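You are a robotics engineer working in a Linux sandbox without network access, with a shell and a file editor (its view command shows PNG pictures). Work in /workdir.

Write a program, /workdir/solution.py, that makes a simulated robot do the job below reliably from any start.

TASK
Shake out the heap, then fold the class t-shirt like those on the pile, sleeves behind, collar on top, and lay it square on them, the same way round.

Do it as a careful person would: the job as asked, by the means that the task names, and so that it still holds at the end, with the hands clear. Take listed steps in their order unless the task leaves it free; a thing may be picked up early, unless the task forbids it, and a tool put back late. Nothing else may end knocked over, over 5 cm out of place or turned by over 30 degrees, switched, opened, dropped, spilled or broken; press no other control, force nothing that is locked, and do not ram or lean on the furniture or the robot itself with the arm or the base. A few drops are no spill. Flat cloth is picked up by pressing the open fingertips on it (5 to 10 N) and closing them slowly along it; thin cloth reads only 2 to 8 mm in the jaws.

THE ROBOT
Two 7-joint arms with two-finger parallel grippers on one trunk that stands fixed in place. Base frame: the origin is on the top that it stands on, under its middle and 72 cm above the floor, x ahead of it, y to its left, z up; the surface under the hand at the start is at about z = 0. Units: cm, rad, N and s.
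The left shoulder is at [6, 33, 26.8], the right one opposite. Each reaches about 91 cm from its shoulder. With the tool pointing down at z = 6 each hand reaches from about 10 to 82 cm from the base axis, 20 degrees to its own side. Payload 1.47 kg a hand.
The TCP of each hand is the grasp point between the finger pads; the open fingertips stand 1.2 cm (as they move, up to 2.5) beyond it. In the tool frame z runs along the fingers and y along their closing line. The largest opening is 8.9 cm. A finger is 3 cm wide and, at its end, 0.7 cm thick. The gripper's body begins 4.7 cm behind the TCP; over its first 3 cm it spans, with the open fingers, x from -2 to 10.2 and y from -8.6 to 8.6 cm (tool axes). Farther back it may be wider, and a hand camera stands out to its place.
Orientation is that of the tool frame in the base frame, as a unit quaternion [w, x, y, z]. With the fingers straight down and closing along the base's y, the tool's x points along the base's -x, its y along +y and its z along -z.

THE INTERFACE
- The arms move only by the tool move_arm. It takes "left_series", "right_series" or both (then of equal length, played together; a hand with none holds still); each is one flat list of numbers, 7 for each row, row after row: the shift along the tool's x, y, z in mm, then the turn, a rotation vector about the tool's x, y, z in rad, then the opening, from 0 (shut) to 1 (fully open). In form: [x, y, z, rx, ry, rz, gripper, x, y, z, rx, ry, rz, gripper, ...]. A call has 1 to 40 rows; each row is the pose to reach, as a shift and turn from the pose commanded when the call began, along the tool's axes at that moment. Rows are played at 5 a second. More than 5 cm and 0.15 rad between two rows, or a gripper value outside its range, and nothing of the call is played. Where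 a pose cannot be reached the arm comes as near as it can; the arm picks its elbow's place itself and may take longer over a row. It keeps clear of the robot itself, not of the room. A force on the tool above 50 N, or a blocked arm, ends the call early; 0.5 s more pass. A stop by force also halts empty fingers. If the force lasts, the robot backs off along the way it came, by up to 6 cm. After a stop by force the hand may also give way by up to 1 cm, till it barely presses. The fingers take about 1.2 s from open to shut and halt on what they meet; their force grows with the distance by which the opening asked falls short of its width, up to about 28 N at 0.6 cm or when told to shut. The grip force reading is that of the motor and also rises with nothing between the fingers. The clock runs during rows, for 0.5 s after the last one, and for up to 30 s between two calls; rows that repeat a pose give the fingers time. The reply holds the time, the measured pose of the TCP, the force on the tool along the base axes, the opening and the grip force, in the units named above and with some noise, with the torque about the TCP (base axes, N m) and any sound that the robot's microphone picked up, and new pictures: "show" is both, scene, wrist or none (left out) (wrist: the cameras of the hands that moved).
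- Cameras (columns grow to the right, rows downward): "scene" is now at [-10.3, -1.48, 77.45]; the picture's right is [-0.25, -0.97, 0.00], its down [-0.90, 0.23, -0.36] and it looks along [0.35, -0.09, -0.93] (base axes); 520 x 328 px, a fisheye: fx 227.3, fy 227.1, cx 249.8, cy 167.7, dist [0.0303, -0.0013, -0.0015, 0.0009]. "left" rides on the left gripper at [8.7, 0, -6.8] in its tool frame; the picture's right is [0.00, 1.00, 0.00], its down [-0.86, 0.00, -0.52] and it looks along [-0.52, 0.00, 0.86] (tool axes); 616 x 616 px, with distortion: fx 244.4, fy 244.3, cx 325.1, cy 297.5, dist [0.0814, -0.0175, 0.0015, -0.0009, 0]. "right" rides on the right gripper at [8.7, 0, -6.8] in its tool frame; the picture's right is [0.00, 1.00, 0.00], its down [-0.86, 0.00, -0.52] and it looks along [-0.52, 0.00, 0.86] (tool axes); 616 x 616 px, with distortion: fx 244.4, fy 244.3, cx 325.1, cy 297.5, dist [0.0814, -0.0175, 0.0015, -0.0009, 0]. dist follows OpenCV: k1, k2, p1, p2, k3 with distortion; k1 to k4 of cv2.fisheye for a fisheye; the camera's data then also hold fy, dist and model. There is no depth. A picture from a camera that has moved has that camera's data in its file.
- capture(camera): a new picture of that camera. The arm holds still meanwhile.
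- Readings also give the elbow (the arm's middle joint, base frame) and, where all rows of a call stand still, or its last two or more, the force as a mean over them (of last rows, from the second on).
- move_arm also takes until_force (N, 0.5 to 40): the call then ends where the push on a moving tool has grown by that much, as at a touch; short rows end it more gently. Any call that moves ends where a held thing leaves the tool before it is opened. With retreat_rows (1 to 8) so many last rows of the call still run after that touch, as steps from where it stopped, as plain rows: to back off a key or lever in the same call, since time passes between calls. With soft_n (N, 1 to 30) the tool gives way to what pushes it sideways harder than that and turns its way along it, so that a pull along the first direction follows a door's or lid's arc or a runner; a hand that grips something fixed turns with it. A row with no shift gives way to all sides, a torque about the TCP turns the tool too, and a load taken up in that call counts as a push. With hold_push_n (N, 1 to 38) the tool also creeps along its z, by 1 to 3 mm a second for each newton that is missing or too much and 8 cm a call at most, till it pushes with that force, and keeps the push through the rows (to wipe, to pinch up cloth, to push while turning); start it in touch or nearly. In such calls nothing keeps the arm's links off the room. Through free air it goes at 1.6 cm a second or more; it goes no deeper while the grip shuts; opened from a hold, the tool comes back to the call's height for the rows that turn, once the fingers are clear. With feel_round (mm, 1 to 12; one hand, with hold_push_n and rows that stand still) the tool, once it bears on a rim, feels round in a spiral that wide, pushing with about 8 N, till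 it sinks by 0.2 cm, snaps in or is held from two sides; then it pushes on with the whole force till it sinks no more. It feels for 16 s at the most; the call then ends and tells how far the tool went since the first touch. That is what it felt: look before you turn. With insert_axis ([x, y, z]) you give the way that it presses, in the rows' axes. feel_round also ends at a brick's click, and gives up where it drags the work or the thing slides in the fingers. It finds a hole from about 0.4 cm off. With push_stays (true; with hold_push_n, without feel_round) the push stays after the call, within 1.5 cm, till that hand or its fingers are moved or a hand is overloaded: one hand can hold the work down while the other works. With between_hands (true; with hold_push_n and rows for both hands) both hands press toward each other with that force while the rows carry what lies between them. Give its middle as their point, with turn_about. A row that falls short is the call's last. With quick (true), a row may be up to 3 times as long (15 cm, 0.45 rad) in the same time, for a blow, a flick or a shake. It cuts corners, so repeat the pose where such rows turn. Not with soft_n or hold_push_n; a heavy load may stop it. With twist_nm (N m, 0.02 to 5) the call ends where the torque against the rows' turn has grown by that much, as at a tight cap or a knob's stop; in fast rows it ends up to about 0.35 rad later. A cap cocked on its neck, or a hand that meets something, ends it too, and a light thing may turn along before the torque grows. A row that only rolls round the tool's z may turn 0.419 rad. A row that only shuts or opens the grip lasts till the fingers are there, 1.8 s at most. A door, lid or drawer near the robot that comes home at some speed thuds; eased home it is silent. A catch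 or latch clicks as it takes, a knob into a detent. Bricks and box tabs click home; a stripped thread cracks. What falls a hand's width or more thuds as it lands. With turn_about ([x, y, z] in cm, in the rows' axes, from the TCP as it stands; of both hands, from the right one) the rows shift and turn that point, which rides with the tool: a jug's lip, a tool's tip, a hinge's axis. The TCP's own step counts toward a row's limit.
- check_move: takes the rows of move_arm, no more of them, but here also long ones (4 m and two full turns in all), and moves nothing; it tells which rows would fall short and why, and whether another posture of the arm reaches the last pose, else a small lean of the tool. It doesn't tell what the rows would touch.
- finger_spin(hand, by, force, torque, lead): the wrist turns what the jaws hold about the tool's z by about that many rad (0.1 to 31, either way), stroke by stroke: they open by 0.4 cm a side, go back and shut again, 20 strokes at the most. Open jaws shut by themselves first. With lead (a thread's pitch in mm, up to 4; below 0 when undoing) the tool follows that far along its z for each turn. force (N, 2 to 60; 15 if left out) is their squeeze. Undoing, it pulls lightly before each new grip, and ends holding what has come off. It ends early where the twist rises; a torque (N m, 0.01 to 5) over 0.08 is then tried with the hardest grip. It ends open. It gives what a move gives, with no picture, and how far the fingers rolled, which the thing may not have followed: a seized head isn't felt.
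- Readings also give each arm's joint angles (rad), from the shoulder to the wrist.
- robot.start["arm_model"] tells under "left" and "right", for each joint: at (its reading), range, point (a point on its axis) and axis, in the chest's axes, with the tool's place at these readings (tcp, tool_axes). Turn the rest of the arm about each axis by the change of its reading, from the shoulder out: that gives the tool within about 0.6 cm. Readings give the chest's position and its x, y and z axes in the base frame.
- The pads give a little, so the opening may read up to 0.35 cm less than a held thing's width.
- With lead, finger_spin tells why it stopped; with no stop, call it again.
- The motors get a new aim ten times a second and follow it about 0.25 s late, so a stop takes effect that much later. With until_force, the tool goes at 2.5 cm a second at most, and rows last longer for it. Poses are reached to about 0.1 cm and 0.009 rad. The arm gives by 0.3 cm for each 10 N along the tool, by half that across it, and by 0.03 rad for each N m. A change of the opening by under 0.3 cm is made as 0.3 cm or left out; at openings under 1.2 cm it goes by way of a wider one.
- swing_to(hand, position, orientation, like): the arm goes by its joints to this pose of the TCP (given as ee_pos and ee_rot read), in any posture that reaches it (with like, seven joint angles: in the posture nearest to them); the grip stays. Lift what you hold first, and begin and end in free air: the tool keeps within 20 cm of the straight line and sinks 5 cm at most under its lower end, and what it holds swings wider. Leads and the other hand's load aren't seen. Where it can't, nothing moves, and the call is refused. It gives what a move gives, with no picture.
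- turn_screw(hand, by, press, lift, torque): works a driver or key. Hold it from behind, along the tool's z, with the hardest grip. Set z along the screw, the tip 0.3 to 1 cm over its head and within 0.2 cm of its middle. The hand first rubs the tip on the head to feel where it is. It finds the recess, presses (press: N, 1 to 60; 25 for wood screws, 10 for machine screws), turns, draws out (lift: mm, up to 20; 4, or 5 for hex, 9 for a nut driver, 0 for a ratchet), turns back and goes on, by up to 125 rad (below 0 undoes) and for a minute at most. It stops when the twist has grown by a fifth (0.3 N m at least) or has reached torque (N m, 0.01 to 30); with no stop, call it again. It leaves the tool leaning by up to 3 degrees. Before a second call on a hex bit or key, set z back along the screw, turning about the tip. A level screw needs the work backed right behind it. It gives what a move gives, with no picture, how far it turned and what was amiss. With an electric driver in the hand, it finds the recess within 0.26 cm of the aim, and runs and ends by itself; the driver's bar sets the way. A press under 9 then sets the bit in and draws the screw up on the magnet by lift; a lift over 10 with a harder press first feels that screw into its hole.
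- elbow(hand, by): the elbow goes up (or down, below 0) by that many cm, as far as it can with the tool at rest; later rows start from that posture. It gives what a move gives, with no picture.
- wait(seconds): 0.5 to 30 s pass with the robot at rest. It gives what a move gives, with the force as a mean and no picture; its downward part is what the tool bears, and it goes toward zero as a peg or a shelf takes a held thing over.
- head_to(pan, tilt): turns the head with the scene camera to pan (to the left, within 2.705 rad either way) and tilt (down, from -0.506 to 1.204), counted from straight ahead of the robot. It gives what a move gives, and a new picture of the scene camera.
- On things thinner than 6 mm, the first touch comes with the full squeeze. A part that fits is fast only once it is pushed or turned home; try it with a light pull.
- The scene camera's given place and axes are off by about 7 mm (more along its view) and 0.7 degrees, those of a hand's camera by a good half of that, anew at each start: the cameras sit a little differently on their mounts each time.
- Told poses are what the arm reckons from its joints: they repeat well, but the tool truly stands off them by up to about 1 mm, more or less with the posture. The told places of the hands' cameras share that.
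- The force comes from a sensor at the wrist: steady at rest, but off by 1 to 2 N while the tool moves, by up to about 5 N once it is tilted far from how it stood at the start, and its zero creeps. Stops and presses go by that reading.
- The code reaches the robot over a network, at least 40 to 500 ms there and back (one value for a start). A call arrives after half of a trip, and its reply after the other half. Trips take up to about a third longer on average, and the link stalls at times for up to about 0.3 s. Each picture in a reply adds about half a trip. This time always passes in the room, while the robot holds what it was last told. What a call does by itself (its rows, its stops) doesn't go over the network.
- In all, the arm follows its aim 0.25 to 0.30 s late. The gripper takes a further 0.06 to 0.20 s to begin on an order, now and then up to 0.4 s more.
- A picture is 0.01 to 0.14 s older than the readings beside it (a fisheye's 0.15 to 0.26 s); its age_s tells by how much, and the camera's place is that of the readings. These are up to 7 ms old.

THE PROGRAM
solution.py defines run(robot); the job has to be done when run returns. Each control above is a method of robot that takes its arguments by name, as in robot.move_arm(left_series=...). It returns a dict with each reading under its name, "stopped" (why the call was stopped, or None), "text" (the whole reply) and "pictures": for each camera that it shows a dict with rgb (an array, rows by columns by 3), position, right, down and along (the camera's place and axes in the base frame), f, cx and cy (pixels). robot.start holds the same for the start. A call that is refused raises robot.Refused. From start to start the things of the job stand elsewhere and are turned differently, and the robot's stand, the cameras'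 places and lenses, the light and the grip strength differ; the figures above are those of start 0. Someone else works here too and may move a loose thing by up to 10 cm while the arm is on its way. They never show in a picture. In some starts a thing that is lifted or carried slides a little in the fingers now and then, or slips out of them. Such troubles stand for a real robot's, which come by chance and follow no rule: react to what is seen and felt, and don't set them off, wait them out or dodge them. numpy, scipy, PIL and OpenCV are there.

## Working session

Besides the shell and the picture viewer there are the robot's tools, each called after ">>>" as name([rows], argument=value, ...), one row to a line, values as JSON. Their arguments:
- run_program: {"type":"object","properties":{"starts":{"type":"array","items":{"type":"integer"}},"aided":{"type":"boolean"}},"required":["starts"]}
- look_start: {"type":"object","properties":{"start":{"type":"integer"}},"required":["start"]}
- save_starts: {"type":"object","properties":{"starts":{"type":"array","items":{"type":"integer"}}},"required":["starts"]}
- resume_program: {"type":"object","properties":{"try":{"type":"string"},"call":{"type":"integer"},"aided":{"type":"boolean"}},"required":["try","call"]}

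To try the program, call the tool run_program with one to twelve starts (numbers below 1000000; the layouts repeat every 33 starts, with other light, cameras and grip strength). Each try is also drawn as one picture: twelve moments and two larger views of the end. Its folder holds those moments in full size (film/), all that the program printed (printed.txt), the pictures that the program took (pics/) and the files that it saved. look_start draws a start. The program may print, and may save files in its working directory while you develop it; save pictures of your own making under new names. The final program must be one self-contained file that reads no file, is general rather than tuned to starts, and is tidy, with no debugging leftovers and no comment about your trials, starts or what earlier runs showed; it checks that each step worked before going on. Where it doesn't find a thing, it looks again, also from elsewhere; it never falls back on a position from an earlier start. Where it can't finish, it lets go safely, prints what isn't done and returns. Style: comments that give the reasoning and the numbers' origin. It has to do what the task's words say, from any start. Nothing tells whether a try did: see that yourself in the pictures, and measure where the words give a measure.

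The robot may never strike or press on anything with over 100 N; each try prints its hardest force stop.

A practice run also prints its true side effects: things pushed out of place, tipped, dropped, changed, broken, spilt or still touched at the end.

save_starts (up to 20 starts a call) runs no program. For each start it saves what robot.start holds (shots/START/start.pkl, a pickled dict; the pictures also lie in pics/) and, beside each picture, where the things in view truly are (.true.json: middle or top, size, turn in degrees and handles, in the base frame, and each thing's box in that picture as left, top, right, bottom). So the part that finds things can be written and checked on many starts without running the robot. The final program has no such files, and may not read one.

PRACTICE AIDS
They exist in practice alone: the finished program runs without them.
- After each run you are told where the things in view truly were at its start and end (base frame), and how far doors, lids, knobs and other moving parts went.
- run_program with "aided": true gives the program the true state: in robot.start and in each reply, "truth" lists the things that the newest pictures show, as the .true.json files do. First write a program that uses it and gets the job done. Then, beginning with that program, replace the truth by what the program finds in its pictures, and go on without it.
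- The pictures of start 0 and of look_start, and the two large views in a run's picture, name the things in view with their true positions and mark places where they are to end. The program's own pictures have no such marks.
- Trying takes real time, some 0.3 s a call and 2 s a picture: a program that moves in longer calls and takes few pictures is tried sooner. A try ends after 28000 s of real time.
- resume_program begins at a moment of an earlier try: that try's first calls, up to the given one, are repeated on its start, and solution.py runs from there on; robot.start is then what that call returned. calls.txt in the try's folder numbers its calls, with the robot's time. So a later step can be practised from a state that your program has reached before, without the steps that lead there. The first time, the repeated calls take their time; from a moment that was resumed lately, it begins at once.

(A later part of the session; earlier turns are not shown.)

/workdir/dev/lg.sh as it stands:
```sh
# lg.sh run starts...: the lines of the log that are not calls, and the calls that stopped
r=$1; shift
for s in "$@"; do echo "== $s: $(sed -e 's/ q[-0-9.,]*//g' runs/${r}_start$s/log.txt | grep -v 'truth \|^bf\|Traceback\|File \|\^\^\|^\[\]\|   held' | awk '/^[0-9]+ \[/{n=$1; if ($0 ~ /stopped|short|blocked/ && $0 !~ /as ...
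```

>>> run_program(starts=[132,134,139,143,150,133,145,154,137,141,157,162], aided=true)

```text
start 132: the program ran to its end; ended at 577 s after 232 calls; force stops 0; side effects: none; picture: runs/029_start132/film.png
truly, at the start (base frame, cm): teal class t-shirt middle [43.2, -37.4, 3.2], its own corners (two of the hem, then the upper outer ends) [[49.1, -32.0, 0.1], [44.0, -37.2, 0.1], [33.1, -32.9, 0.1], [52.3, -39.9, 0.1]], the middle of its top edge [35.3, -40.9, 0.5], 21% lying open; folded class t-shirt middle [29.6, -9.4, 5.2], turned 141.0 degrees; folded class t-shirt middle [29.7, -9.9, 3.1], turned 142.0 degrees; folded class t-shirt middle [29.1, -9.9, 1.0], turned 140.0 degrees
truly, at the end (base frame, cm): teal class t-shirt middle [30.2, -7.7, 8.0], its own corners (two of the hem, then the upper outer ends) [[26.8, -14.1, 6.6], [24.1, -12.2, 7.1], [27.2, -10.2, 7.4], [30.1, -8.5, 8.3]], the middle of its top edge [23.6, -17.1, 6.4], 25% lying open
truly, parts that move: flags drawer slides from 0 (shut) to 220 (open) mm: 0 at the start, 0 to 0 on the way, 0 at the end; candles drawer slides from 0 (shut) to 220 (open) mm: 0 at the start, 0 to 0 on the way, 0 at the end

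start 134: the program ran to its end; ended at 594 s after 258 calls; force stops 0; side effects: none; picture: runs/029_start134/film.png
truly, at the start (base frame, cm): teal class t-shirt middle [39.4, -45.1, 3.2], its own corners (two of the hem, then the upper outer ends) [[43.9, -38.6, 0.1], [40.1, -44.8, 0.1], [28.5, -42.9, 0.1], [48.8, -45.5, 0.1]], the middle of its top edge [32.4, -50.3, 0.5], 21% lying open; folded class t-shirt middle [29.7, -10.8, 5.2], turned 143.0 degrees; folded class t-shirt middle [29.9, -11.3, 3.1], turned 143.0 degrees; folded class t-shirt middle [29.3, -11.4, 1.0], turned 142.0 degrees
truly, at the end (base frame, cm): teal class t-shirt middle [31.2, -10.9, 7.7], its own corners (two of the hem, then the upper outer ends) [[28.8, -19.6, 6.8], [24.6, -13.3, 6.8], [27.6, -14.0, 7.2], [25.8, -13.5, 7.0]], the middle of its top edge [24.0, -20.5, 6.4], 27% lying open
truly, parts that move: flags drawer slides from 0 (shut) to 220 (open) mm: 0 at the start, 0 to 0 on the way, 0 at the end; candles drawer slides from 0 (shut) to 220 (open) mm: 0 at the start, 0 to 0 on the way, 0 at the end

start 139: the program ran to its end; ended at 397 s after 167 calls; force stops 0; side effects: none; picture: runs/029_start139/film.png
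truly, at the start (base frame, cm): teal class t-shirt middle [36.9, -43.6, 3.2], its own corners (two of the hem, then the upper outer ends) [[41.4, -37.1, 0.1], [37.6, -43.3, 0.1], [26.1, -41.5, 0.1], [46.4, -44.0, 0.1]], the middle of its top edge [30.0, -48.9, 0.5], 20% lying open; folded class t-shirt middle [33.3, -6.2, 5.2], turned 124.0 degrees; folded class t-shirt middle [32.8, -5.6, 3.1], turned 124.0 degrees; folded class t-shirt middle [32.4, -5.6, 1.0], turned 123.0 degrees
truly, at the end (base frame, cm): teal class t-shirt middle [34.2, -5.8, 7.9], its own corners (two of the hem, then the upper outer ends) [[29.2, -11.8, 6.5], [29.2, -2.9, 8.4], [27.6, -6.0, 7.0], [29.6, -6.6, 6.6]], the middle of its top edge [24.9, -13.6, 6.4], 27% lying open
truly, parts that move: flags drawer slides from 0 (shut) to 220 (open) mm: 0 at the start, 0 to 0 on the way, 0 at the end; candles drawer slides from 0 (shut) to 220 (open) mm: 0 at the start, 0 to 0 on the way, 0 at the end

start 143: the program ran to its end; ended at 468 s after 183 calls; force stops 0; side effects: none; picture: runs/029_start143/film.png
truly, at the start (base frame, cm): teal class t-shirt middle [41.8, -46.4, 3.2], its own corners (two of the hem, then the upper outer ends) [[48.6, -42.3, 0.1], [42.6, -46.4, 0.1], [32.8, -40.1, 0.1], [50.3, -50.6, 0.1]], the middle of its top edge [33.4, -48.4, 0.5], 20% lying open; folded class t-shirt middle [32.5, -5.8, 5.2], turned 127.0 degrees; folded class t-shirt middle [32.0, -5.4, 3.1], turned 127.0 degrees; folded class t-shirt middle [31.4, -5.3, 1.0], turned 126.0 degrees
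truly, at the end (base frame, cm): teal class t-shirt middle [32.0, -3.8, 7.5], its own corners (two of the hem, then the upper outer ends) [[29.1, -9.3, 7.3], [23.5, 0.3, 6.6], [27.0, -10.1, 7.0], [26.7, -4.6, 6.3]], the middle of its top edge [22.4, -12.1, 6.1], 30% lying open
truly, parts that move: flags drawer slides from 0 (shut) to 220 (open) mm: 0 at the start, 0 to 0 on the way, 0 at the end; candles drawer slides from 0 (shut) to 220 (open) mm: 0 at the start, 0 to 0 on the way, 0 at the end

start 150: the program ran to its end; ended at 1049 s after 446 calls; force stops 0; side effects: none; picture: runs/029_start150/film.png
truly, at the start (base frame, cm): teal class t-shirt middle [26.2, 10.6, 3.2], its own corners (two of the hem, then the upper outer ends) [[21.4, 16.9, 0.1], [26.2, 11.4, 0.1], [20.9, 1.0, 0.1], [29.5, 19.5, 0.1]], the middle of its top edge [29.1, 2.4, 0.5], 21% lying open
truly, at the end (base frame, cm): teal class t-shirt middle [-20.7, -10.0, 7.9], its own corners (two of the hem, then the upper outer ends) [[-12.0, -10.5, 6.8], [-19.6, -15.6, 6.9], [-15.0, -15.2, 7.2], [-17.4, -14.9, 6.8]], the middle of its top edge [-13.8, -14.4, 6.6], 27% lying open; folded class t-shirt middle [-20.2, -10.5, 5.2], turned -137.0 degrees

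start 133: the program ran to its end; ended at 573 s after 222 calls; force stops 0; side effects: none; picture: runs/029_start133/film.png
truly, at the start (base frame, cm): teal class t-shirt middle [20.2, 1.6, 3.2], its own corners (two of the hem, then the upper outer ends) [[14.1, 6.7, 0.1], [20.0, 2.3, 0.1], [17.2, -9.0, 0.1], [21.4, 11.0, 0.1]], the middle of its top edge [24.9, -5.7, 0.5], 21% lying open
truly, at the end (base frame, cm): teal class t-shirt middle [-26.9, -16.9, 7.9], its own corners (two of the hem, then the upper outer ends) [[-22.3, -20.9, 6.4], [-26.7, -22.5, 8.0], [-21.1, -18.2, 8.2], [-25.8, -21.6, 7.0]], the middle of its top edge [-18.7, -25.6, 6.4], 27% lying open; folded class t-shirt middle [-26.2, -18.1, 5.2], turned -139.0 degrees; folded class t-shirt middle [-26.4, -18.4, 3.1], turned -138.0 degrees

start 145: the program ran to its end; ended at 636 s after 279 calls; force stops 0; side effects: none; picture: runs/029_start145/film.png
truly, at the start (base frame, cm): teal class t-shirt middle [29.5, 9.0, 3.2], its own corners (two of the hem, then the upper outer ends) [[26.2, 16.2, 0.1], [29.6, 9.7, 0.1], [22.1, 0.8, 0.1], [34.7, 16.9, 0.1]], the middle of its top edge [30.5, 0.3, 0.5], 21% lying open
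truly, at the end (base frame, cm): teal class t-shirt middle [-21.6, -9.0, 8.3], its own corners (two of the hem, then the upper outer ends) [[-13.5, -12.2, 6.9], [-21.1, -15.4, 7.3], [-16.2, -9.9, 9.0], [-14.3, -10.8, 6.8]], the middle of its top edge [-11.9, -14.8, 6.3], 24% lying open; folded class t-shirt middle [-22.0, -9.8, 5.2], turned -122.0 degrees

start 154: the program ran to its end; ended at 452 s after 215 calls; force stops 0; side effects: none; picture: runs/029_start154/film.png
truly, at the start (base frame, cm): teal class t-shirt middle [24.8, 13.1, 3.2], its own corners (two of the hem, then the upper outer ends) [[17.8, 16.8, 0.1], [24.4, 13.7, 0.1], [23.9, 2.1, 0.1], [24.1, 22.5, 0.1]], the middle of its top edge [30.8, 6.8, 0.5], 20% lying open
truly, at the end (base frame, cm): teal class t-shirt middle [-21.7, -4.8, 8.1], its own corners (two of the hem, then the upper outer ends) [[-16.7, -12.0, 6.6], [-20.3, -13.4, 7.0], [-20.6, -8.9, 6.8], [-21.2, -7.8, 7.8]], the middle of its top edge [-17.7, -14.2, 6.5], 24% lying open; folded class t-shirt middle [-21.8, -6.2, 5.2], turned -156.0 degrees

start 137: the program ran to its end; ended at 971 s after 441 calls; force stops 0; side effects: none; picture: runs/029_start137/film.png
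truly, at the start (base frame, cm): teal class t-shirt middle [26.0, 4.0, 3.2], its own corners (two of the hem, then the upper outer ends) [[21.2, 10.3, 0.1], [26.0, 4.8, 0.1], [20.6, -5.6, 0.1], [29.3, 12.9, 0.1]], the middle of its top edge [28.9, -4.2, 0.5], 21% lying open
truly, at the end (base frame, cm): teal class t-shirt middle [-19.2, -13.6, 7.7], its own corners (two of the hem, then the upper outer ends) [[-8.8, -18.9, 6.1], [-22.7, -20.5, 6.4], [-18.6, -20.9, 6.8], [-14.9, -19.5, 7.5]], the middle of its top edge [-17.7, -25.4, 6.4], 30% lying open; folded class t-shirt middle [-19.7, -14.2, 5.2], turned -164.0 degrees; folded class t-shirt middle [-19.6, -13.9, 3.1], turned -163.0 degrees

start 141: the program ran to its end; ended at 1021 s after 559 calls; force stops 0; side effects: none; picture: runs/029_start141/film.png
truly, at the start (base frame, cm): teal class t-shirt middle [16.9, 7.4, 3.2], its own corners (two of the hem, then the upper outer ends) [[10.5, 12.1, 0.1], [16.6, 8.1, 0.1], [14.4, -3.4, 0.1], [17.5, 16.8, 0.1]], the middle of its top edge [21.9, 0.3, 0.5], 21% lying open
truly, at the end (base frame, cm): teal class t-shirt middle [16.9, 7.4, 3.2], its own corners (two of the hem, then the upper outer ends) [[10.5, 12.1, 0.1], [16.6, 8.1, 0.1], [14.4, -3.4, 0.1], [17.5, 16.8, 0.1]], the middle of its top edge [21.9, 0.3, 0.5], 21% lying open

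start 157: the program ran to its end; ended at 1114 s after 454 calls; force stops 0; side effects: class tee is still touched; picture: runs/029_start157/film.png
truly, at the start (base frame, cm): teal class t-shirt middle [21.9, 6.9, 3.2], its own corners (two of the hem, then the upper outer ends) [[15.8, 11.9, 0.1], [21.7, 7.6, 0.1], [18.9, -3.8, 0.1], [23.0, 16.3, 0.1]], the middle of its top edge [26.6, -0.5, 0.5], 21% lying open
truly, at the end (base frame, cm): teal class t-shirt middle [28.6, -7.2, 0.8], its own corners (two of the hem, then the upper outer ends) [[49.3, 4.1, 0.5], [35.4, 15.0, 0.2], [12.1, -2.8, 0.7], [22.3, -14.0, 0.1]], the middle of its top edge [17.0, -23.6, 0.2], 66% lying open

start 162: the program ran to its end; ended at 480 s after 200 calls; force stops 0; side effects: none; picture: runs/029_start162/film.png
truly, at the start (base frame, cm): teal class t-shirt middle [23.6, 8.8, 3.2], its own corners (two of the hem, then the upper outer ends) [[19.5, 15.6, 0.1], [23.6, 9.6, 0.1], [17.1, -0.1, 0.1], [27.9, 17.2, 0.1]], the middle of its top edge [25.5, 0.3, 0.5], 20% lying open
truly, at the end (base frame, cm): teal class t-shirt middle [-23.3, -3.0, 7.8], its own corners (two of the hem, then the upper outer ends) [[-15.5, -5.1, 7.2], [-19.7, -10.0, 7.8], [-18.0, -6.6, 8.2], [-19.6, -8.3, 6.9]], the middle of its top edge [-15.9, -9.4, 6.4], 27% lying open
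```

```bash
cd /workdir; for s in 132 134 139 143 133 145 154 162; do sh dev/lg.sh 029 $s | sed 's/@[0-9]* elbow[^;]*;//g; s/@[0-9]* pile[^;]*;//g'| cut -c1-2300; grep 'END corners' runs/029_start$s/log.txt; done
```

```text
== 132: @12 final L1: -54,16 -12 L-1: -18,1 153 S-1: -20,5 141 S1: -50,19 -6;@50 diag;@70 sleeves 1 print 20;75 [1363 t=200.3 c=24] shake<lay_down right hand out of reach, approached as far as the arm can: row 2 (row 2: the arm is stretched; short by 0.6 cm and 0.0 rad);@95 hem [-1] 27.7;@98 notflat t=255 39.8,30.2 print 17 -10.7,-3.0 16,15,15,15,14,14,15,19,18 15,15,15,15,15,14,16,14,12 rough 7;@104 sleeves 1 print 17;@123 hem [-1] 30.4;@128 FLAT t=344 42.5,32.1 print 18 -13.6,0.5 16,16,16,16,16,16,18,19,19 16,16,16,16,16,16,19,19,17 rough 6;@145 side 23.4,23.4,23.3,27.5,25.4 rough 5;@156 side 17.4,16.2,15.8,15.4,15.4 rough 4;@170 packet -31,9 154 LW 23.3,17.8 w 16.0,17.1,18.2,18.6,17.6 out 0.1,0.8 fill 0.92 pr 1.7,-0.2 rough 5;@180 station 9.2,11.9 -9;@192 packet -15,19 -7 LW 23.9,17.4 w 15.6,16.6,18.1,18.8,17.7 out 0.1,0.9 fill 0.93 pr 2.0,-0.4 rough 6;201 [3356 t=513.4 c=34] slide<push left hand out of reach, approached as far as the arm can: row 4 (row 4: the arm would meet the robot's body; short by 1.5 cm and 0.0 r;@210 packet 9,12 -10 LW 23.9,17.5 w 15.8,16.7,18.0,18.8,17.1 out 0.1,0.9 fill 0.93 pr 2.1,-0.8 rough 7;@210 room lifting_ways lr 14 0.9 lean0 0.12;@227 ONPILE t=572 off 0.2,-1.6 ext 11.2,8.4 10.1,9.2 w 15.2,16.3,17.0,17.5,17.4 rough 6;@227 END corners 9.3,9.0,-10.5,7.1,-9.7,-8.3,9.7,-9.3 own 6.0,0.9,6.1,-2.4,2.6,-1.1,-0.5,0.1 neck 10.3,0.2 top 10.7;
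   END corners 9.3,9.0,-10.5,7.1,-9.7,-8.3,9.7,-9.3 own 6.0,0.9,6.1,-2.4,2.6,-1.1,-0.5,0.1 neck 10.3,0.2 top 10.7
== 134: @13 final L1: -54,16 -12 L-1: -18,1 153 S-1: -20,5 141 S1: -50,19 -6;@54 diag;@64 sleeves None print 0;@90 diag;@112 sleeves 1 print 9;118 [2088 t=293.8 c=29] shake<lay_down right hand out of reach, approached as far as the arm can: row 2 (row 2: the arm is stretched; short by 0.8 cm and 0.0 rad);@132 sleeves -1 print 22;@154 hem [1] 28.9;@157 FLAT t=386 41.0,31.1 print 23 -14.2,0.6 16,16,15,15,16,16,17,18,17 16,16,16,16,16,16,18,19,19 rough 5;@171 side 22.5,22.6,22.4,25.1,26.0 rough 4;@183 side 16.7,16.0,15.4,14.7,14.5 rough 4;@195 packet -40,13 -9 LW 23.4,17.6 w 16.3,17.1,18.8,18.5,17.0 out 0.2,0.9 fill 0.94 pr 1.7,-1.1 rough 5;@204 station 9.2,11.9 -9;@215 packet -14,18 -9 LW 23.8,17.3 w 15.9,16.4,18.3,19.0,17.0 out 0.1,1.1 fill 0.95 pr 1.9,-0.7 rough 5;222 [3611 t=527.9 c=37] slide<push left hand out of reach, approached as far as the arm can: row 4 (row 4: the arm would meet the robot's body; short by 0.8 cm and 0.0 r;@229 packet 9,12 -10 LW 23.8,17.0 w 16.1,16.4,18.3,18.5,16.7 out 0.0,1.1 fill 0.97 pr 1.8,-1.1 rough 7;@229 room lifting_ways lr 14 0.9 lean0 0.10;@245 ONPILE t=578 off -0.5,-1.7 ext 10.9,9.6 10.9,10.1 w 16.3,16.9,18.1,19.1,19.2 rough 6;@245 END corners 9.1,10.2,-10.3,7.5,-10.2,-8.0,9.5,-8.3 own 7.6,3.2,4.9,-3.9,3.8,-1.0,4.3,-2.5 neck 10.6,-0.5 top 10.9;@252 ONPILE t=589 off 0.4,0.5 ext 11.6,10.1 10.9,9.2 w 16.4,16.9,18.1,18.9,18.6 rough 6;@252 END corners 9.9,10.6,-10.5,8.0,-9.9,-7.7,10.4,-6.5 own 7.9,4.1,5.3,-3.1,4.1,-0.2,4.8,-2.0 neck 11.5,0.8 top 10.4;
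   END corners 9.1,10.2,-10.3,7.5,-10.2,-8.0,9.5,-8.3 own 7.6,3.2,4.9,-3.9,3.8,-1.0,4.3,-2.5 neck 10.6,-0.5 top 10.9
   END corners 9.9,10.6,-10.5,8.0,-9.9,-7.7,10.4,-6.5 own 7.9,4.1,5.3,-3.1,4.1,-0.2,4.8,-2.0 neck 11.5,0.8 top 10.4
== 139: @15 final L1: -55,13 -9 L-1: -19,2 156 S1: -50,16 -3 S-1: -20,6 144;@49 diag;@67 hem [-1] 29.9;@70 FLAT t=188 41.5,31.5 print 24 -13.0,0.7 16,16,16,16,16,16,17,18,17 16,16,16,16,16,16,19,20,20 rough 6;@85 side 22.0,22.4,22.3,25.8,26.9 rough 5;@96 side 16.8,16.3,15.9,15.8,15.7 rough 4;@109 packet -32,8 161 LW 23.8,17.1 w 16.5,17.2,18.2,17.5,17.2 out 0.2,1.0 fill 0.96 pr 1.4,-0.8 rough 5;@119 station 9.2,-13.3 18;129 [2229 t=323.6 c=31] slide<push right hand out of reach, approached as far as the arm can: row 6 (row 6: the arm would meet the robot's body; short by 0.3 cm and 0.01;@133 packet -17,-17 29 LW 23.5,17.4 w 16.8,17.5,18.6,17.6,17.0 out 0.1,0.8 fill 0.95 pr 1.0,-1.0 rough 6;@148 packet 9,-13 18 LW 23.3,17.5 w 16.6,17.6,18.4,17.6,17.2 out 0.3,0.9 fill 0.95 pr 1.1,-1.1 rough 7;@148 room lifting_ways lr 12 0.3 lean0 0.04;@162 ONPILE t=391 off -0.8,0.3 ext 11.1,9.8 10.7,9.3 w 16.5,16.9,18.3,17.6,17.3 rough 7;@162 END corners -10.3,8.4,-9.6,-8.0,10.1,-7.7,10.5,9.8 own 6.5,2.2,1.4,-5.1,4.5,-3.5,3.2,-1.9 neck 11.0,1.2 top 10.5;
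   END corners -10.3,8.4,-9.6,-8.0,10.1,-7.7,10.5,9.8 own 6.5,2.2,1.4,-5.1,4.5,-3.5,3.2,-1.9 neck 11.0,1.2 top 10.5
== 143: @12 final L1: -54,16 -12 L-1: -18,1 153 S-1: -20,5 141 S1: -50,19 -6;@48 diag;@65 sleeves 1 print 23;@83 hem [-1] 29.9;@86 FLAT t=244 41.3,31.8 print 19 -13.7,0.7 16,16,16,16,16,16,19,19,18 16,16,16,16,16,16,20,19,18 rough 4;@99 side 23.9,23.9,23.4,28.7,26.5 rough 4;@110 side 16.7,16.2,15.6,15.2,15.4 rough 5;@120 packet -31,8 152 LW 23.5,17.2 w 15.7,16.6,17.5,17.5,17.2 out 0.3,0.4 fill 0.93 pr 1.0,-0.2 rough 5;@128 station 8.0,-13.3 18;136 [2601 t=375.1 c=31] slide<push right hand out of reach, approached as far as the arm can: row 6 (row 6: the arm would meet the robot's body; short by 0.6 cm and 0.05;@140 packet -15,-16 31 LW 24.4,17.8 w 16.6,17.3,17.9,17.9,17.8 out 0.2,0.3 fill 0.95 pr 0.5,0.1 rough 5;@148 packet -14,-19 12 LW 24.7,17.7 w 16.5,17.3,17.8,17.8,17.8 out 0.2,0.4 fill 0.94 pr 0.5,0.0 rough 5;156 [2847 t=410.8 c=32] slide<push right hand out of reach, approached as far as the arm can: row 4 (row 4: the arm would meet the robot's body; short by 0.8 cm and 0.0 ;@164 packet 8,-13 17 LW 24.4,17.9 w 16.6,17.2,17.9,18.0,17.8 out 0.4,0.3 fill 0.94 pr 0.5,-0.4 rough 6;@164 room lifting_ways lr 24 0.5 lean0 0.16;@178 ONPILE t=462 off 0.2,-1.3 ext 12.4,9.7 11.1,10.6 w 17.8,19.2,20.1,19.6,19.5 rough 6;@178 END corners -10.8,7.5,-10.7,-8.3,10.6,-11.1,10.4,8.9 own 4.9,1.3,3.4,-9.7,7.0,0.7,3.9,-3.9 neck 11.9,-0.6 top 9.8;
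   END corners -10.8,7.5,-10.7,-8.3,10.6,-11.1,10.4,8.9 own 4.9,1.3,3.4,-9.7,7.0,0.7,3.9,-3.9 neck 11.9,-0.6 top 9.8
== 133: @17 final L-1: 32,18 -114 L1: 16,-23 45 S1: 20,-17 51 S-1: 37,-15 141;@56 diag;@71 sleeves 1 print 15;@88 sleeves -1 print 0;@110 hem [1] 30.6;@113 FLAT t=308 43.0,32.2 print 20 -14.2,0.4 16,16,16,16,16,16,21,20,19 16,16,16,16,16,16,21,19,18 rough 5;@128 side 23.2,23.0,23.0,28.8,26.3 rough 4;@141 side 16.6,16.4,16.1,15.6,15.4 rough 4;@151 packet 26,-13 47 LW 23.7,17.7 w 16.8,17.2,18.8,18.2,17.5 out 0.3,1.0 fill 0.95 pr 1.5,-0.7 rough 6;@155 station -3.6,15.0 174;@168 packet 19,11 167 LW 24.1,17.6 w 16.8,17.3,19.2,18.1,17.3 out 0.2,1.4 fill 0.95 pr 1.2,-1.2 rough 5;@187 packet -3,15 174 LW 24.1,17.1 w 16.3,16.9,18.6,18.4,16.9 out 0.3,1.3 fill 0.97 pr 1.6,-1.1 rough 6;@187 room lifting_ways lr 54 0.1 lean0 0.10;201 [3296 t=522.8 c=39] follow<travel right hand out of reach, approached as far as the arm can: row 9 (row 9: the arm would meet the robot's body; short by 4.4 cm and 0;@218 ONPILE t=564 off -0.2,-0.3 ext 11.1,9.0 11.9,9.1 w 16.3,16.3,17.6,17.9,17.7 rough 5;@218 END corners -10.9,8.2,-11.1,-7.5,9.9,-8.1,10.1,9.1 own 4.8,0.8,3.0,-3.5,3.6,3.5,2.9,-2.2 neck 10.7,0.3 top 10.2;
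   END corners -10.9,8.2,-11.1,-7.5,9.9,-8.1,10.1,9.1 own 4.8,0.8,3.0,-3.5,3.6,3.5,2.9,-2.2 neck 10.7,0.3 top 10.2
== 145: @25 final L-1: 31,21 -108 L1: 19,-23 48 S-1: 43,-8 150 S1: 22,-13 51;@58 diag;@78 sleeves -1 print 0;@112 diag;@129 sleeves -1 print 0;@147 hem [1] 30.4;@152 notflat t=359 42.2,32.4 print 0 16,16,16,16,16,16,20,19,19 16,16,16,16,16,16,19,20,20 rough 4;@160 sleeves -1 print 0;@184 hem [1] 31.6;@187 FLAT t=446 39.6,30.5 print 25 -14.0,0.4 15,15,15,15,15,20,20,20,15 15,15,15,15,15,16,16,17,15 rough 6;@198 side 22.0,21.8,21.9,24.6,19.9 rough 5;@209 side 15.5,14.2,12.9,13.2,13.9 rough 6;@219 packet 28,-9 38 LW 22.8,14.3 w 13.7,14.1,14.1,14.3,14.9 out 0.3,0.7 fill 0.93 pr 0.5,-1.0 rough 7 is not of the pile's size;@219 FAULT ["is not of the pile's size"];@223 station -1.0,15.0 168;@236 packet 20,12 169 LW 23.3,13.6 w 13.7,13.4,13.7,14.0,14.7 out 0.3,0.9 fill 0.96 pr 0.5,-0.9 rough 5 is not of the pile's size;@236 FAULT ["is not of the pile's size"];@254 packet -1,16 170 LW 24.6,13.7 w 13.7,13.5,13.9,14.1,15.1 out 0.6,1.1 fill 0.98 pr 1.5,-0.6 rough 6 is not of the pile's size;@254 FAULT ["is not of the pile's size"];@254 room lifting_ways lr 42 0.5 lean0 0.27;@275 ONPILE t=628 off 0.6,0.0 ext 11.1,8.7 11.3,9.1 w 14.8,15.3,16.6,17.5,17.7 rough 6;@275 END corners 10.2,9.4,-9.7,6.4,-10.3,-7.4,10.8,-7.8 own 8.1,2.1,3.3,-4.6,4.6,2.6,6.7,2.9 neck 10.8,0.7 top 11.7;
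   END corners 10.2,9.4,-9.7,6.4,-10.3,-7.4,10.8,-7.8 own 8.1,2.1,3.3,-4.6,4.6,2.6,6.7,2.9 neck 10.8,0.7 top 11.7
== 154: @25 final L-1: 32,21 -108 L1: 19,-20 51 S-1: 42,8 -150 S1: 20,-12 51;@63 diag;@86 hem [1] 30.5;@87 notflat t=193 40.6,32.0 print 0 16,16,16,16,16,16,20,20,20 16,16,16,16,16,16,19,20,19 rough 4;@94 sleeves 1 print 0;@105 room lay_by_hem lr 0 0.1 lean0 0.19;@116 hem [-1] 29.9;@122 FLAT t=276 42.1,31.5 print 28 -14.4,1.0 16,16,16,16,16,18,20,18,17 16,16,16,16,16,16,20,19,18 rough 5;@141 side 22.1,22.4,22.5,27.1,25.4 rough 4;@157 side 17.0,16.4,15.9,15.4,15.2 rough 5;165 [2343 t=360.2 c=35] tuck_under<fold_in_half left hand out of reach, approached as far as the arm can: row 15 (row 15: the arm would meet the other arm; short by 0.5 ;166 [2359 t=361.5 c=35] tuck_under<fold_in_half left hand out of reach, approached as far as the arm can: row 3 (row 3: the arm would meet the other arm; short by 1.7 cm;@168 packet 30,8 -111 LW 22.1,17.4 w 16.2,16.5,17.4,18.1,17.8 out 0.2,0.5 fill 0.93 pr 2.0,-0.8 rough 5;@176 station -6.4,16.2 168;@186 packet 20,13 171 LW 22.4,16.9 w 16.1,15.8,17.0,18.5,17.5 out 0.3,1.0 fill 0.95 pr 2.3,-1.1 rough 5;@201 packet -6,16 168 LW 22.6,17.1 w 16.1,16.1,17.1,18.4,17.5 out 0.2,0.9 fill 0.94 pr 2.7,-0.7 rough 6;@201 room lifting_ways lr 50 0.7 lean0 0.09;@212 ONPILE t=448 off -0.7,0.8 ext 10.1,9.4 10.4,9.2 w 10.2,16.1,17.2,18.4,18.6 rough 6;@212 END corners -9.8,7.9,-9.7,-7.6,9.2,-8.6,9.1,9.5 own 8.0,1.6,7.7,-2.3,3.5,-0.6,2.3,-0.7 neck 9.6,-0.3 top 11.2;
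   END corners -9.8,7.9,-9.7,-7.6,9.2,-8.6,9.1,9.5 own 8.0,1.6,7.7,-2.3,3.5,-0.6,2.3,-0.7 neck 9.6,-0.3 top 11.2
== 162: @25 final L-1: 33,18 -114 L1: 16,-23 45 S-1: 35,-16 138 S1: 19,-13 51;@60 diag;@75 sleeves -1 print 0;@86 room lay_by_hem lr 4 -2.0 lean0 0.14;@99 hem [1] 30.5;@105 FLAT t=263 41.2,31.8 print 24 -12.6,0.5 16,16,16,16,16,16,19,19,18 16,16,16,16,16,16,20,20,19 rough 5;@118 side 23.0,23.5,23.9,28.5,26.5 rough 6;@131 side 17.7,17.5,17.0,17.0,17.2 rough 5;@131 room tuck_under rl 1 0.3 lean0 0.15;@145 packet 25,-13 44 LW 22.3,19.1 w 17.3,18.2,19.3,20.7,20.9 out 0.2,1.0 fill 0.94 pr 1.3,-0.2 rough 7;@150 station -7.6,16.2 171;@161 packet 18,11 168 LW 22.4,19.1 w 17.5,18.3,19.1,20.4,20.8 out 0.2,1.1 fill 0.93 pr 1.2,-0.3 rough 5;@178 packet -5,16 173 LW 23.5,19.7 w 18.4,18.7,19.7,20.9,20.7 out 0.4,0.8 fill 0.93 pr 1.8,-0.2 rough 6;@178 room lifting_ways lr 53 0.8 lean0 0.03;@196 ONPILE t=472 off -1.7,-0.0 ext 9.4,10.0 11.4,11.0 w 18.3,18.4,20.0,20.4,18.1 rough 8;@196 END corners 6.9,11.0,-9.4,9.6,-10.6,-8.3,7.8,-11.3 own 5.8,3.7,5.9,-2.7,4.9,0.9,4.8,-1.4 neck 8.3,0.2 top 11.1;
   END corners 6.9,11.0,-9.4,9.6,-10.6,-8.3,7.8,-11.3 own 5.8,3.7,5.9,-2.7,4.9,0.9,4.8,-1.4 neck 8.3,0.2 top 11.1
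```

```bash
cd /workdir; python3 dev/vp.py 029 330 pile 132 134 139 143 150 133 145 154 137 162; cat dev/vp.py
```

```text
import sys,glob,cv2,numpy as np,re
# vp.py run size pattern starts... : the top views whose names match
run=sys.argv[1]; H=int(sys.argv[2]); rows=[]; N=1560//H
for s in sys.argv[4:]:
    for f in sorted(glob.glob(f'runs/{run}_start{s}/v[0-9]*.png')):
        if re.search(sys.argv[3],f.split('/')[-1]):
            im=cv2.resize(cv2.imread(f),(H,H),interpolation=cv2.INTER_AREA); cv2.putText(im,s+' '+f.split('/')[-1][4:-4],(2,11),0,.42,(255,255,255),1); rows.append(im)
rows+=[rows[0]*0]*(-len(rows)%N)
cv2.imwrite('v/a.jpg',np.vstack([np.hstack(rows[i:i+N]) for i in range(0,len(rows),N)]),[cv2.IMWRITE_JPEG_QUALITY,88])
```

View /workdir/v/a.jpg

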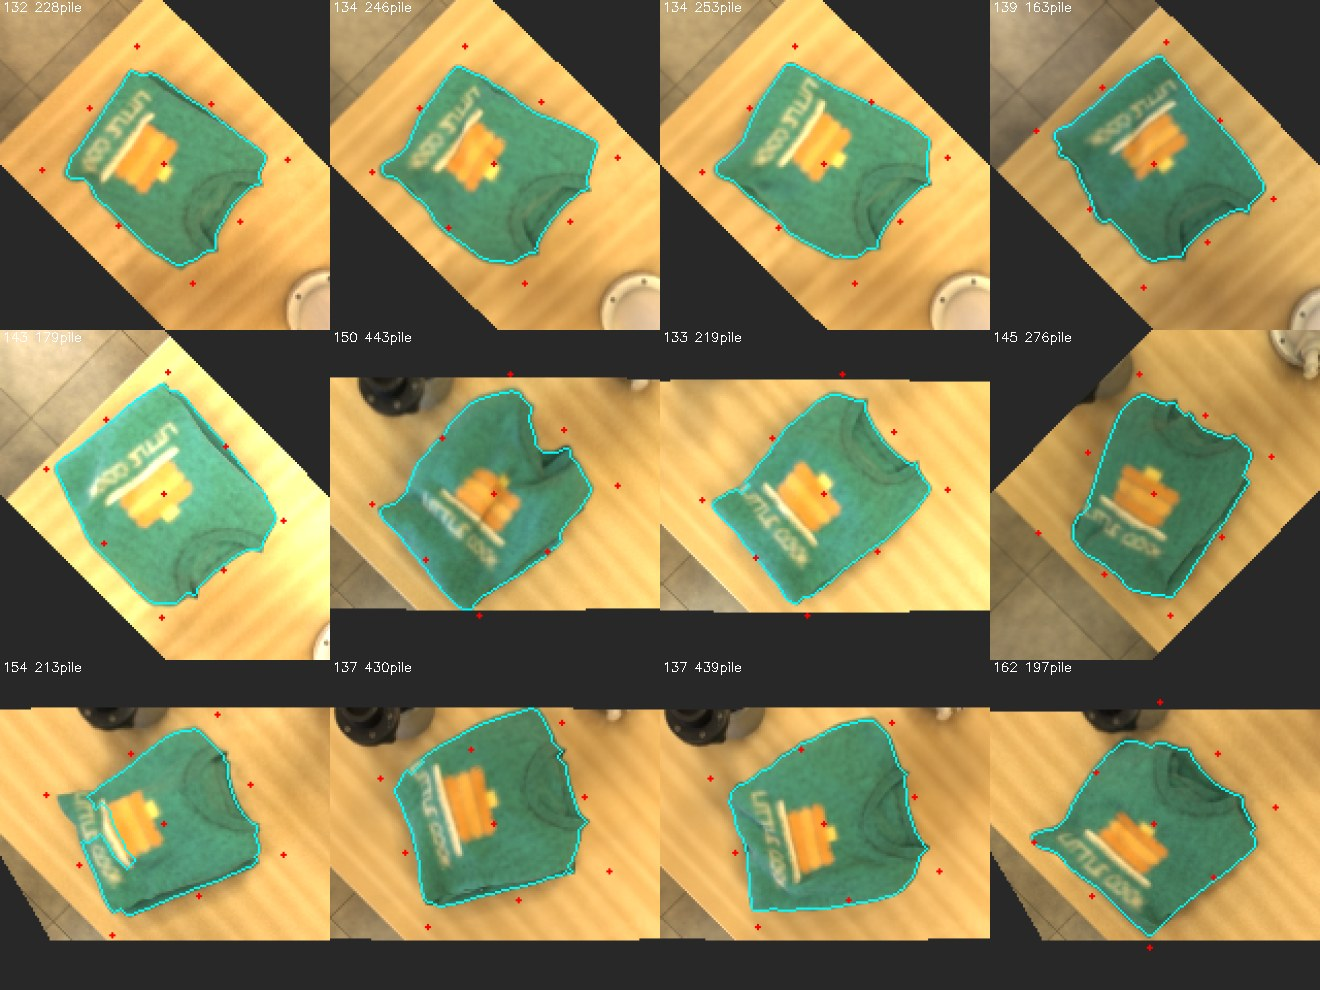

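```bash
cd /workdir; for s in 150 137 141 157; do sh dev/lg.sh 029 $s | sed 's/@[0-9]* elbow[^;]*;//g; s/@[0-9]* pile[^;]*;//g; s/out of reach, approached as far as the arm can//g'| cut -c1-5000;  done
```

```text
== 150: @24 final L-1: 34,20 -108 L1: 20,-22 51 S1: 22,-15 51 S-1: 43,-8 150;@60 diag;@72 room lay_by_hem lr 3 -1.5 lean0 0.43;@85 hem [-1] 31.1;@90 FLAT t=222 42.0,31.9 print 27 -13.5,0.4 16,16,16,16,16,16,19,19,16 16,16,16,16,16,17,20,19,18 rough 4;@107 side 23.4,23.3,23.2,26.3,23.6 rough 5;@121 side 16.8,16.6,16.0,15.5,14.9 rough 5;129 [1870 t=315.1 c=32] tuck_under<fold_in_half left hand : row 15 (row 15: the arm would meet the other arm; short by 1.5 ;130 [1885 t=316.3 c=32] tuck_under<fold_in_half left hand : row 2 (row 2: the arm would meet the other arm; short by 1.0 cm;@131 SAYS At 319 s: a hand falls short of where it is sent.;@171 diag;@187 sleeves 1 print 0;@212 hem [-1] 31.7;@216 FLAT t=528 42.7,32.3 print 28 -14.1,0.2 16,16,16,16,16,16,19,20,18 16,16,16,16,16,17,19,19,18 rough 4;@234 side 23.0,22.7,22.6,25.1,24.8 rough 5;@248 side 16.5,15.7,14.4,14.6,14.9 rough 5;256 [3792 t=617.3 c=42] tuck_under<fold_in_half left hand : row 14 (row 14: the arm would meet the other arm; short by 1.2 ;257 [3800 t=618.4 c=42] tuck_under<fold_in_half left hand : row 1 (row 1: the arm would meet the other arm; short by 1.0 cm;@258 SAYS At 621 s: a hand falls short of where it is sent.;@301 diag;@315 sleeves -1 print 10;@334 hem [1] 27.3;@336 FLAT t=813 41.8,29.7 print 23 -12.5,-1.1 14,15,15,15,15,17,18,19,18 15,15,15,15,15,16,16,15,13 rough 6;@347 side 23.9,24.0,23.4,23.3,20.4 rough 5;@359 side 16.5,16.6,16.0,16.2,16.9 rough 5;@372 packet 28,-10 48 LW 25.0,18.1 w 17.1,17.7,18.4,18.6,18.5 out 0.2,0.3 fill 0.93 pr -0.3,0.2 rough 6;@378 station -3.6,15.0 174;@390 packet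 19,12 167 LW 24.8,18.1 w 17.1,17.5,18.6,18.6,18.5 out 0.3,0.5 fill 0.94 pr -0.5,0.2 rough 6;@408 packet -3,15 174 LW 25.1,17.5 w 16.6,17.2,18.4,18.4,18.1 out 0.1,0.6 fill 0.95 pr 0.1,0.3 rough 6;@408 room lifting_ways lr 54 0.2 lean0 0.06;434 [5239 t=1023.4 c=52] lift_onto_pile<attempt left hand : row 8 (row 8: the arm would meet the robot's body; short by 0.8;@442 ONPILE t=1041 off -0.8,0.4 ext 10.6,9.9 12.6,9.9 w 15.7,18.4,19.1,18.6,18.0 rough 8;@442 END corners -10.2,7.8,-11.8,-7.2,10.4,-7.8,11.1,7.5 own 5.2,5.8,3.7,-3.2,6.5,0.4,4.7,-1.2 neck 6.8,1.8 top 10.6;
== 137: @24 final L1: 20,-20 51 L-1: 34,20 -108 S1: 23,-13 51 S-1: 44,-8 150;@54 diag;@55 SAYS At 125 s: the cloth is not in the left hand.;@95 diag;@108 sleeves -1 print 0;@128 sleeves -1 print 0;@148 hem [1] 31.6;@151 notflat t=356 42.3,31.8 print 0 16,16,16,16,16,16,18,20,21 16,16,16,16,16,16,20,20,19 rough 3;@158 sleeves 1 print 0;@182 hem [-1] 30.8;@186 FLAT t=444 41.4,31.5 print 19 -14.0,0.8 16,16,16,16,16,16,19,18,15 16,16,16,16,16,16,21,20,18 rough 5;@202 side 23.2,22.9,22.9,29.0,25.3 rough 5;@217 side 16.2,15.9,15.6,14.9,15.5 rough 4;226 [3616 t=531.1 c=39] tuck_under<fold_in_half left hand : row 14 (row 14: the arm would meet the other arm; short by 1.5 ;227 [3624 t=532.1 c=39] tuck_under<fold_in_half left hand : row 1 (row 1: the arm would meet the other arm; short by 1.1 cm;@228 SAYS At 535 s: a hand falls short of where it is sent.;@274 diag;@286 sleeves -1 print 0;@312 hem [-1] 25.8;@318 FLAT t=739 41.9,29.5 print 17 -13.3,-0.4 15,14,15,15,15,15,15,16,17 14,14,15,15,15,15,20,20,18 rough 7;@335 side 22.3,22.6,22.0,27.4,26.6 rough 4;@351 side 17.0,16.6,15.5,15.0,15.6 rough 4;360 [4756 t=828.1 c=47] tuck_under<fold_in_half left hand : row 16 (row 16: the arm would meet the other arm; short by 1.3 ;@363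 packet 30,8 -107 LW 22.4,17.8 w 15.3,16.8,18.0,17.8,18.0 out 0.2,0.6 fill 0.93 pr 1.4,0.5 rough 5;@371 station -5.0,15.0 168;@385 packet 20,12 174 LW 22.7,17.7 w 15.4,16.2,17.6,17.7,18.0 out 0.2,0.3 fill 0.92 pr 2.2,-0.3 rough 7;@404 packet -4,15 170 LW 23.1,17.6 w 15.8,16.8,17.6,18.1,18.0 out 0.2,0.5 fill 0.94 pr 2.2,0.3 rough 6;@404 room lifting_ways lr 61 -0.3 lean0 0.23;@429 ONPILE t=952 off 0.1,3.2 ext 10.8,12.1 10.8,8.5 w 16.8,18.7,20.0,20.4,20.6 rough 6 does not lie square on the pile;@429 END corners -9.7,8.0,-10.4,-7.1,7.8,-8.1,9.3,13.3 own 7.8,9.3,5.1,-3.5,6.6,2.3,6.5,3.8 neck 11.2,2.3 top 10.4;@438 ONPILE t=968 off 0.1,-0.9 ext 11.3,10.8 11.4,10.8 w 15.8,17.9,20.5,21.4,21.2 rough 7;@438 END corners -8.3,7.4,-11.9,-7.8,8.2,-10.5,9.4,10.3 own 7.8,9.0,5.1,-4.7,6.7,-0.9,6.5,3.0 neck 11.3,-1.4 top 11.0;
== 141: @40 SAYS At 74 s: no pile of folded shirts is to be seen.;@80 SAYS At 148 s: no pile of folded shirts is to be seen.;@120 SAYS At 223 s: no pile of folded shirts is to be seen.;@160 SAYS At 293 s: no pile of folded shirts is to be seen.;@200 SAYS At 367 s: no pile of folded shirts is to be seen.;@240 SAYS At 441 s: no pile of folded shirts is to be seen.;@281 SAYS At 514 s: no pile of folded shirts is to be seen.;@321 SAYS At 588 s: no pile of folded shirts is to be seen.;@360 SAYS At 658 s: no pile of folded shirts is to be seen.;@400 SAYS At 730 s: no pile of folded shirts is to be seen.;@439 SAYS At 802 s: no pile of folded shirts is to be seen.;@478 SAYS At 874 s: no pile of folded shirts is to be seen.;@517 SAYS At 944 s: no pile of folded shirts is to be seen.;@559 SAYS Not done: no pile of folded shirts is to be seen.;
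== 157: @28 final L1: 17,-22 45 L-1: 32,19 -111 S-1: 37,-16 138 S1: 18,-18 54;@65 diag;@80 sleeves -1 print 0;@99 sleeves 1 print 0;103 [1598 t=254.2 c=31] shake<lay_down left hand : row 2 (row 2: the arm would meet the other arm; short by 3.0 cm and 0.0 ;@138 diag;@153 sleeves -1 print 0;@180 hem [-1] 26.5;@183 FLAT t=456 41.9,29.2 print 24 -13.9,0.9 16,14,14,15,15,17,18,18,17 14,14,14,15,15,15,21,23,15 rough 5;@197 side 20.7,21.9,22.3,28.9,24.4 rough 4;@212 side 16.9,17.1,16.2,14.9,15.5 rough 4;@212 room tuck_under lr 0 0.4 lean0 0.14;219 [3655 t=544.9 c=41] tuck_under<fold_in_half left hand : row 12 (row 12: the arm would meet the other arm; short by 0.4 ;220 [3663 t=546.0 c=41] tuck_under<fold_in_half left hand : row 1 (row 1: the arm would meet the other arm; short by 0.4 cm;@221 SAYS At 548 s: a hand falls short of where it is sent.;@268 diag;@288 sleeves 1 print 22;294 [4397 t=724.7 c=45] lay_down<spread left hand : row 16 (row 16: the arm would meet the robot's body; short by 0.9 cm an;@311 hem [-1] 30.4;@314 FLAT t=770 42.0,31.7 print 26 -13.6,0.1 16,16,16,16,16,16,21,21,18 16,16,16,16,16,16,22,20,17 rough 4;@329 side 22.9,22.6,22.8,29.5,24.4 rough 4;@343 side 17.6,16.7,16.3,15.8,15.7 rough 3;350 [4897 t=858.7 c=49] tuck_under<fold_in_half left hand : row 13 (row 13: the arm would meet the other arm; short by 1.5 ;351 [4905 t=859.9 c=49] tuck_under<fold_in_half left hand : row 2 (row 2: the arm would meet the other arm; short by 1.4 cm;@352 SAYS At 862 s: a hand falls short of where it is sent.;@393 diag;@414 sleeves -1 print 0;@439 hem [1] 30.5;@442 FLAT t=1093 41.7,32.2 print 16 -13.4,0.5 16,16,16,16,16,17,19,19,18 16,16,16,16,16,16,20,19,19 rough 4;@452 OVERTIME;
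```

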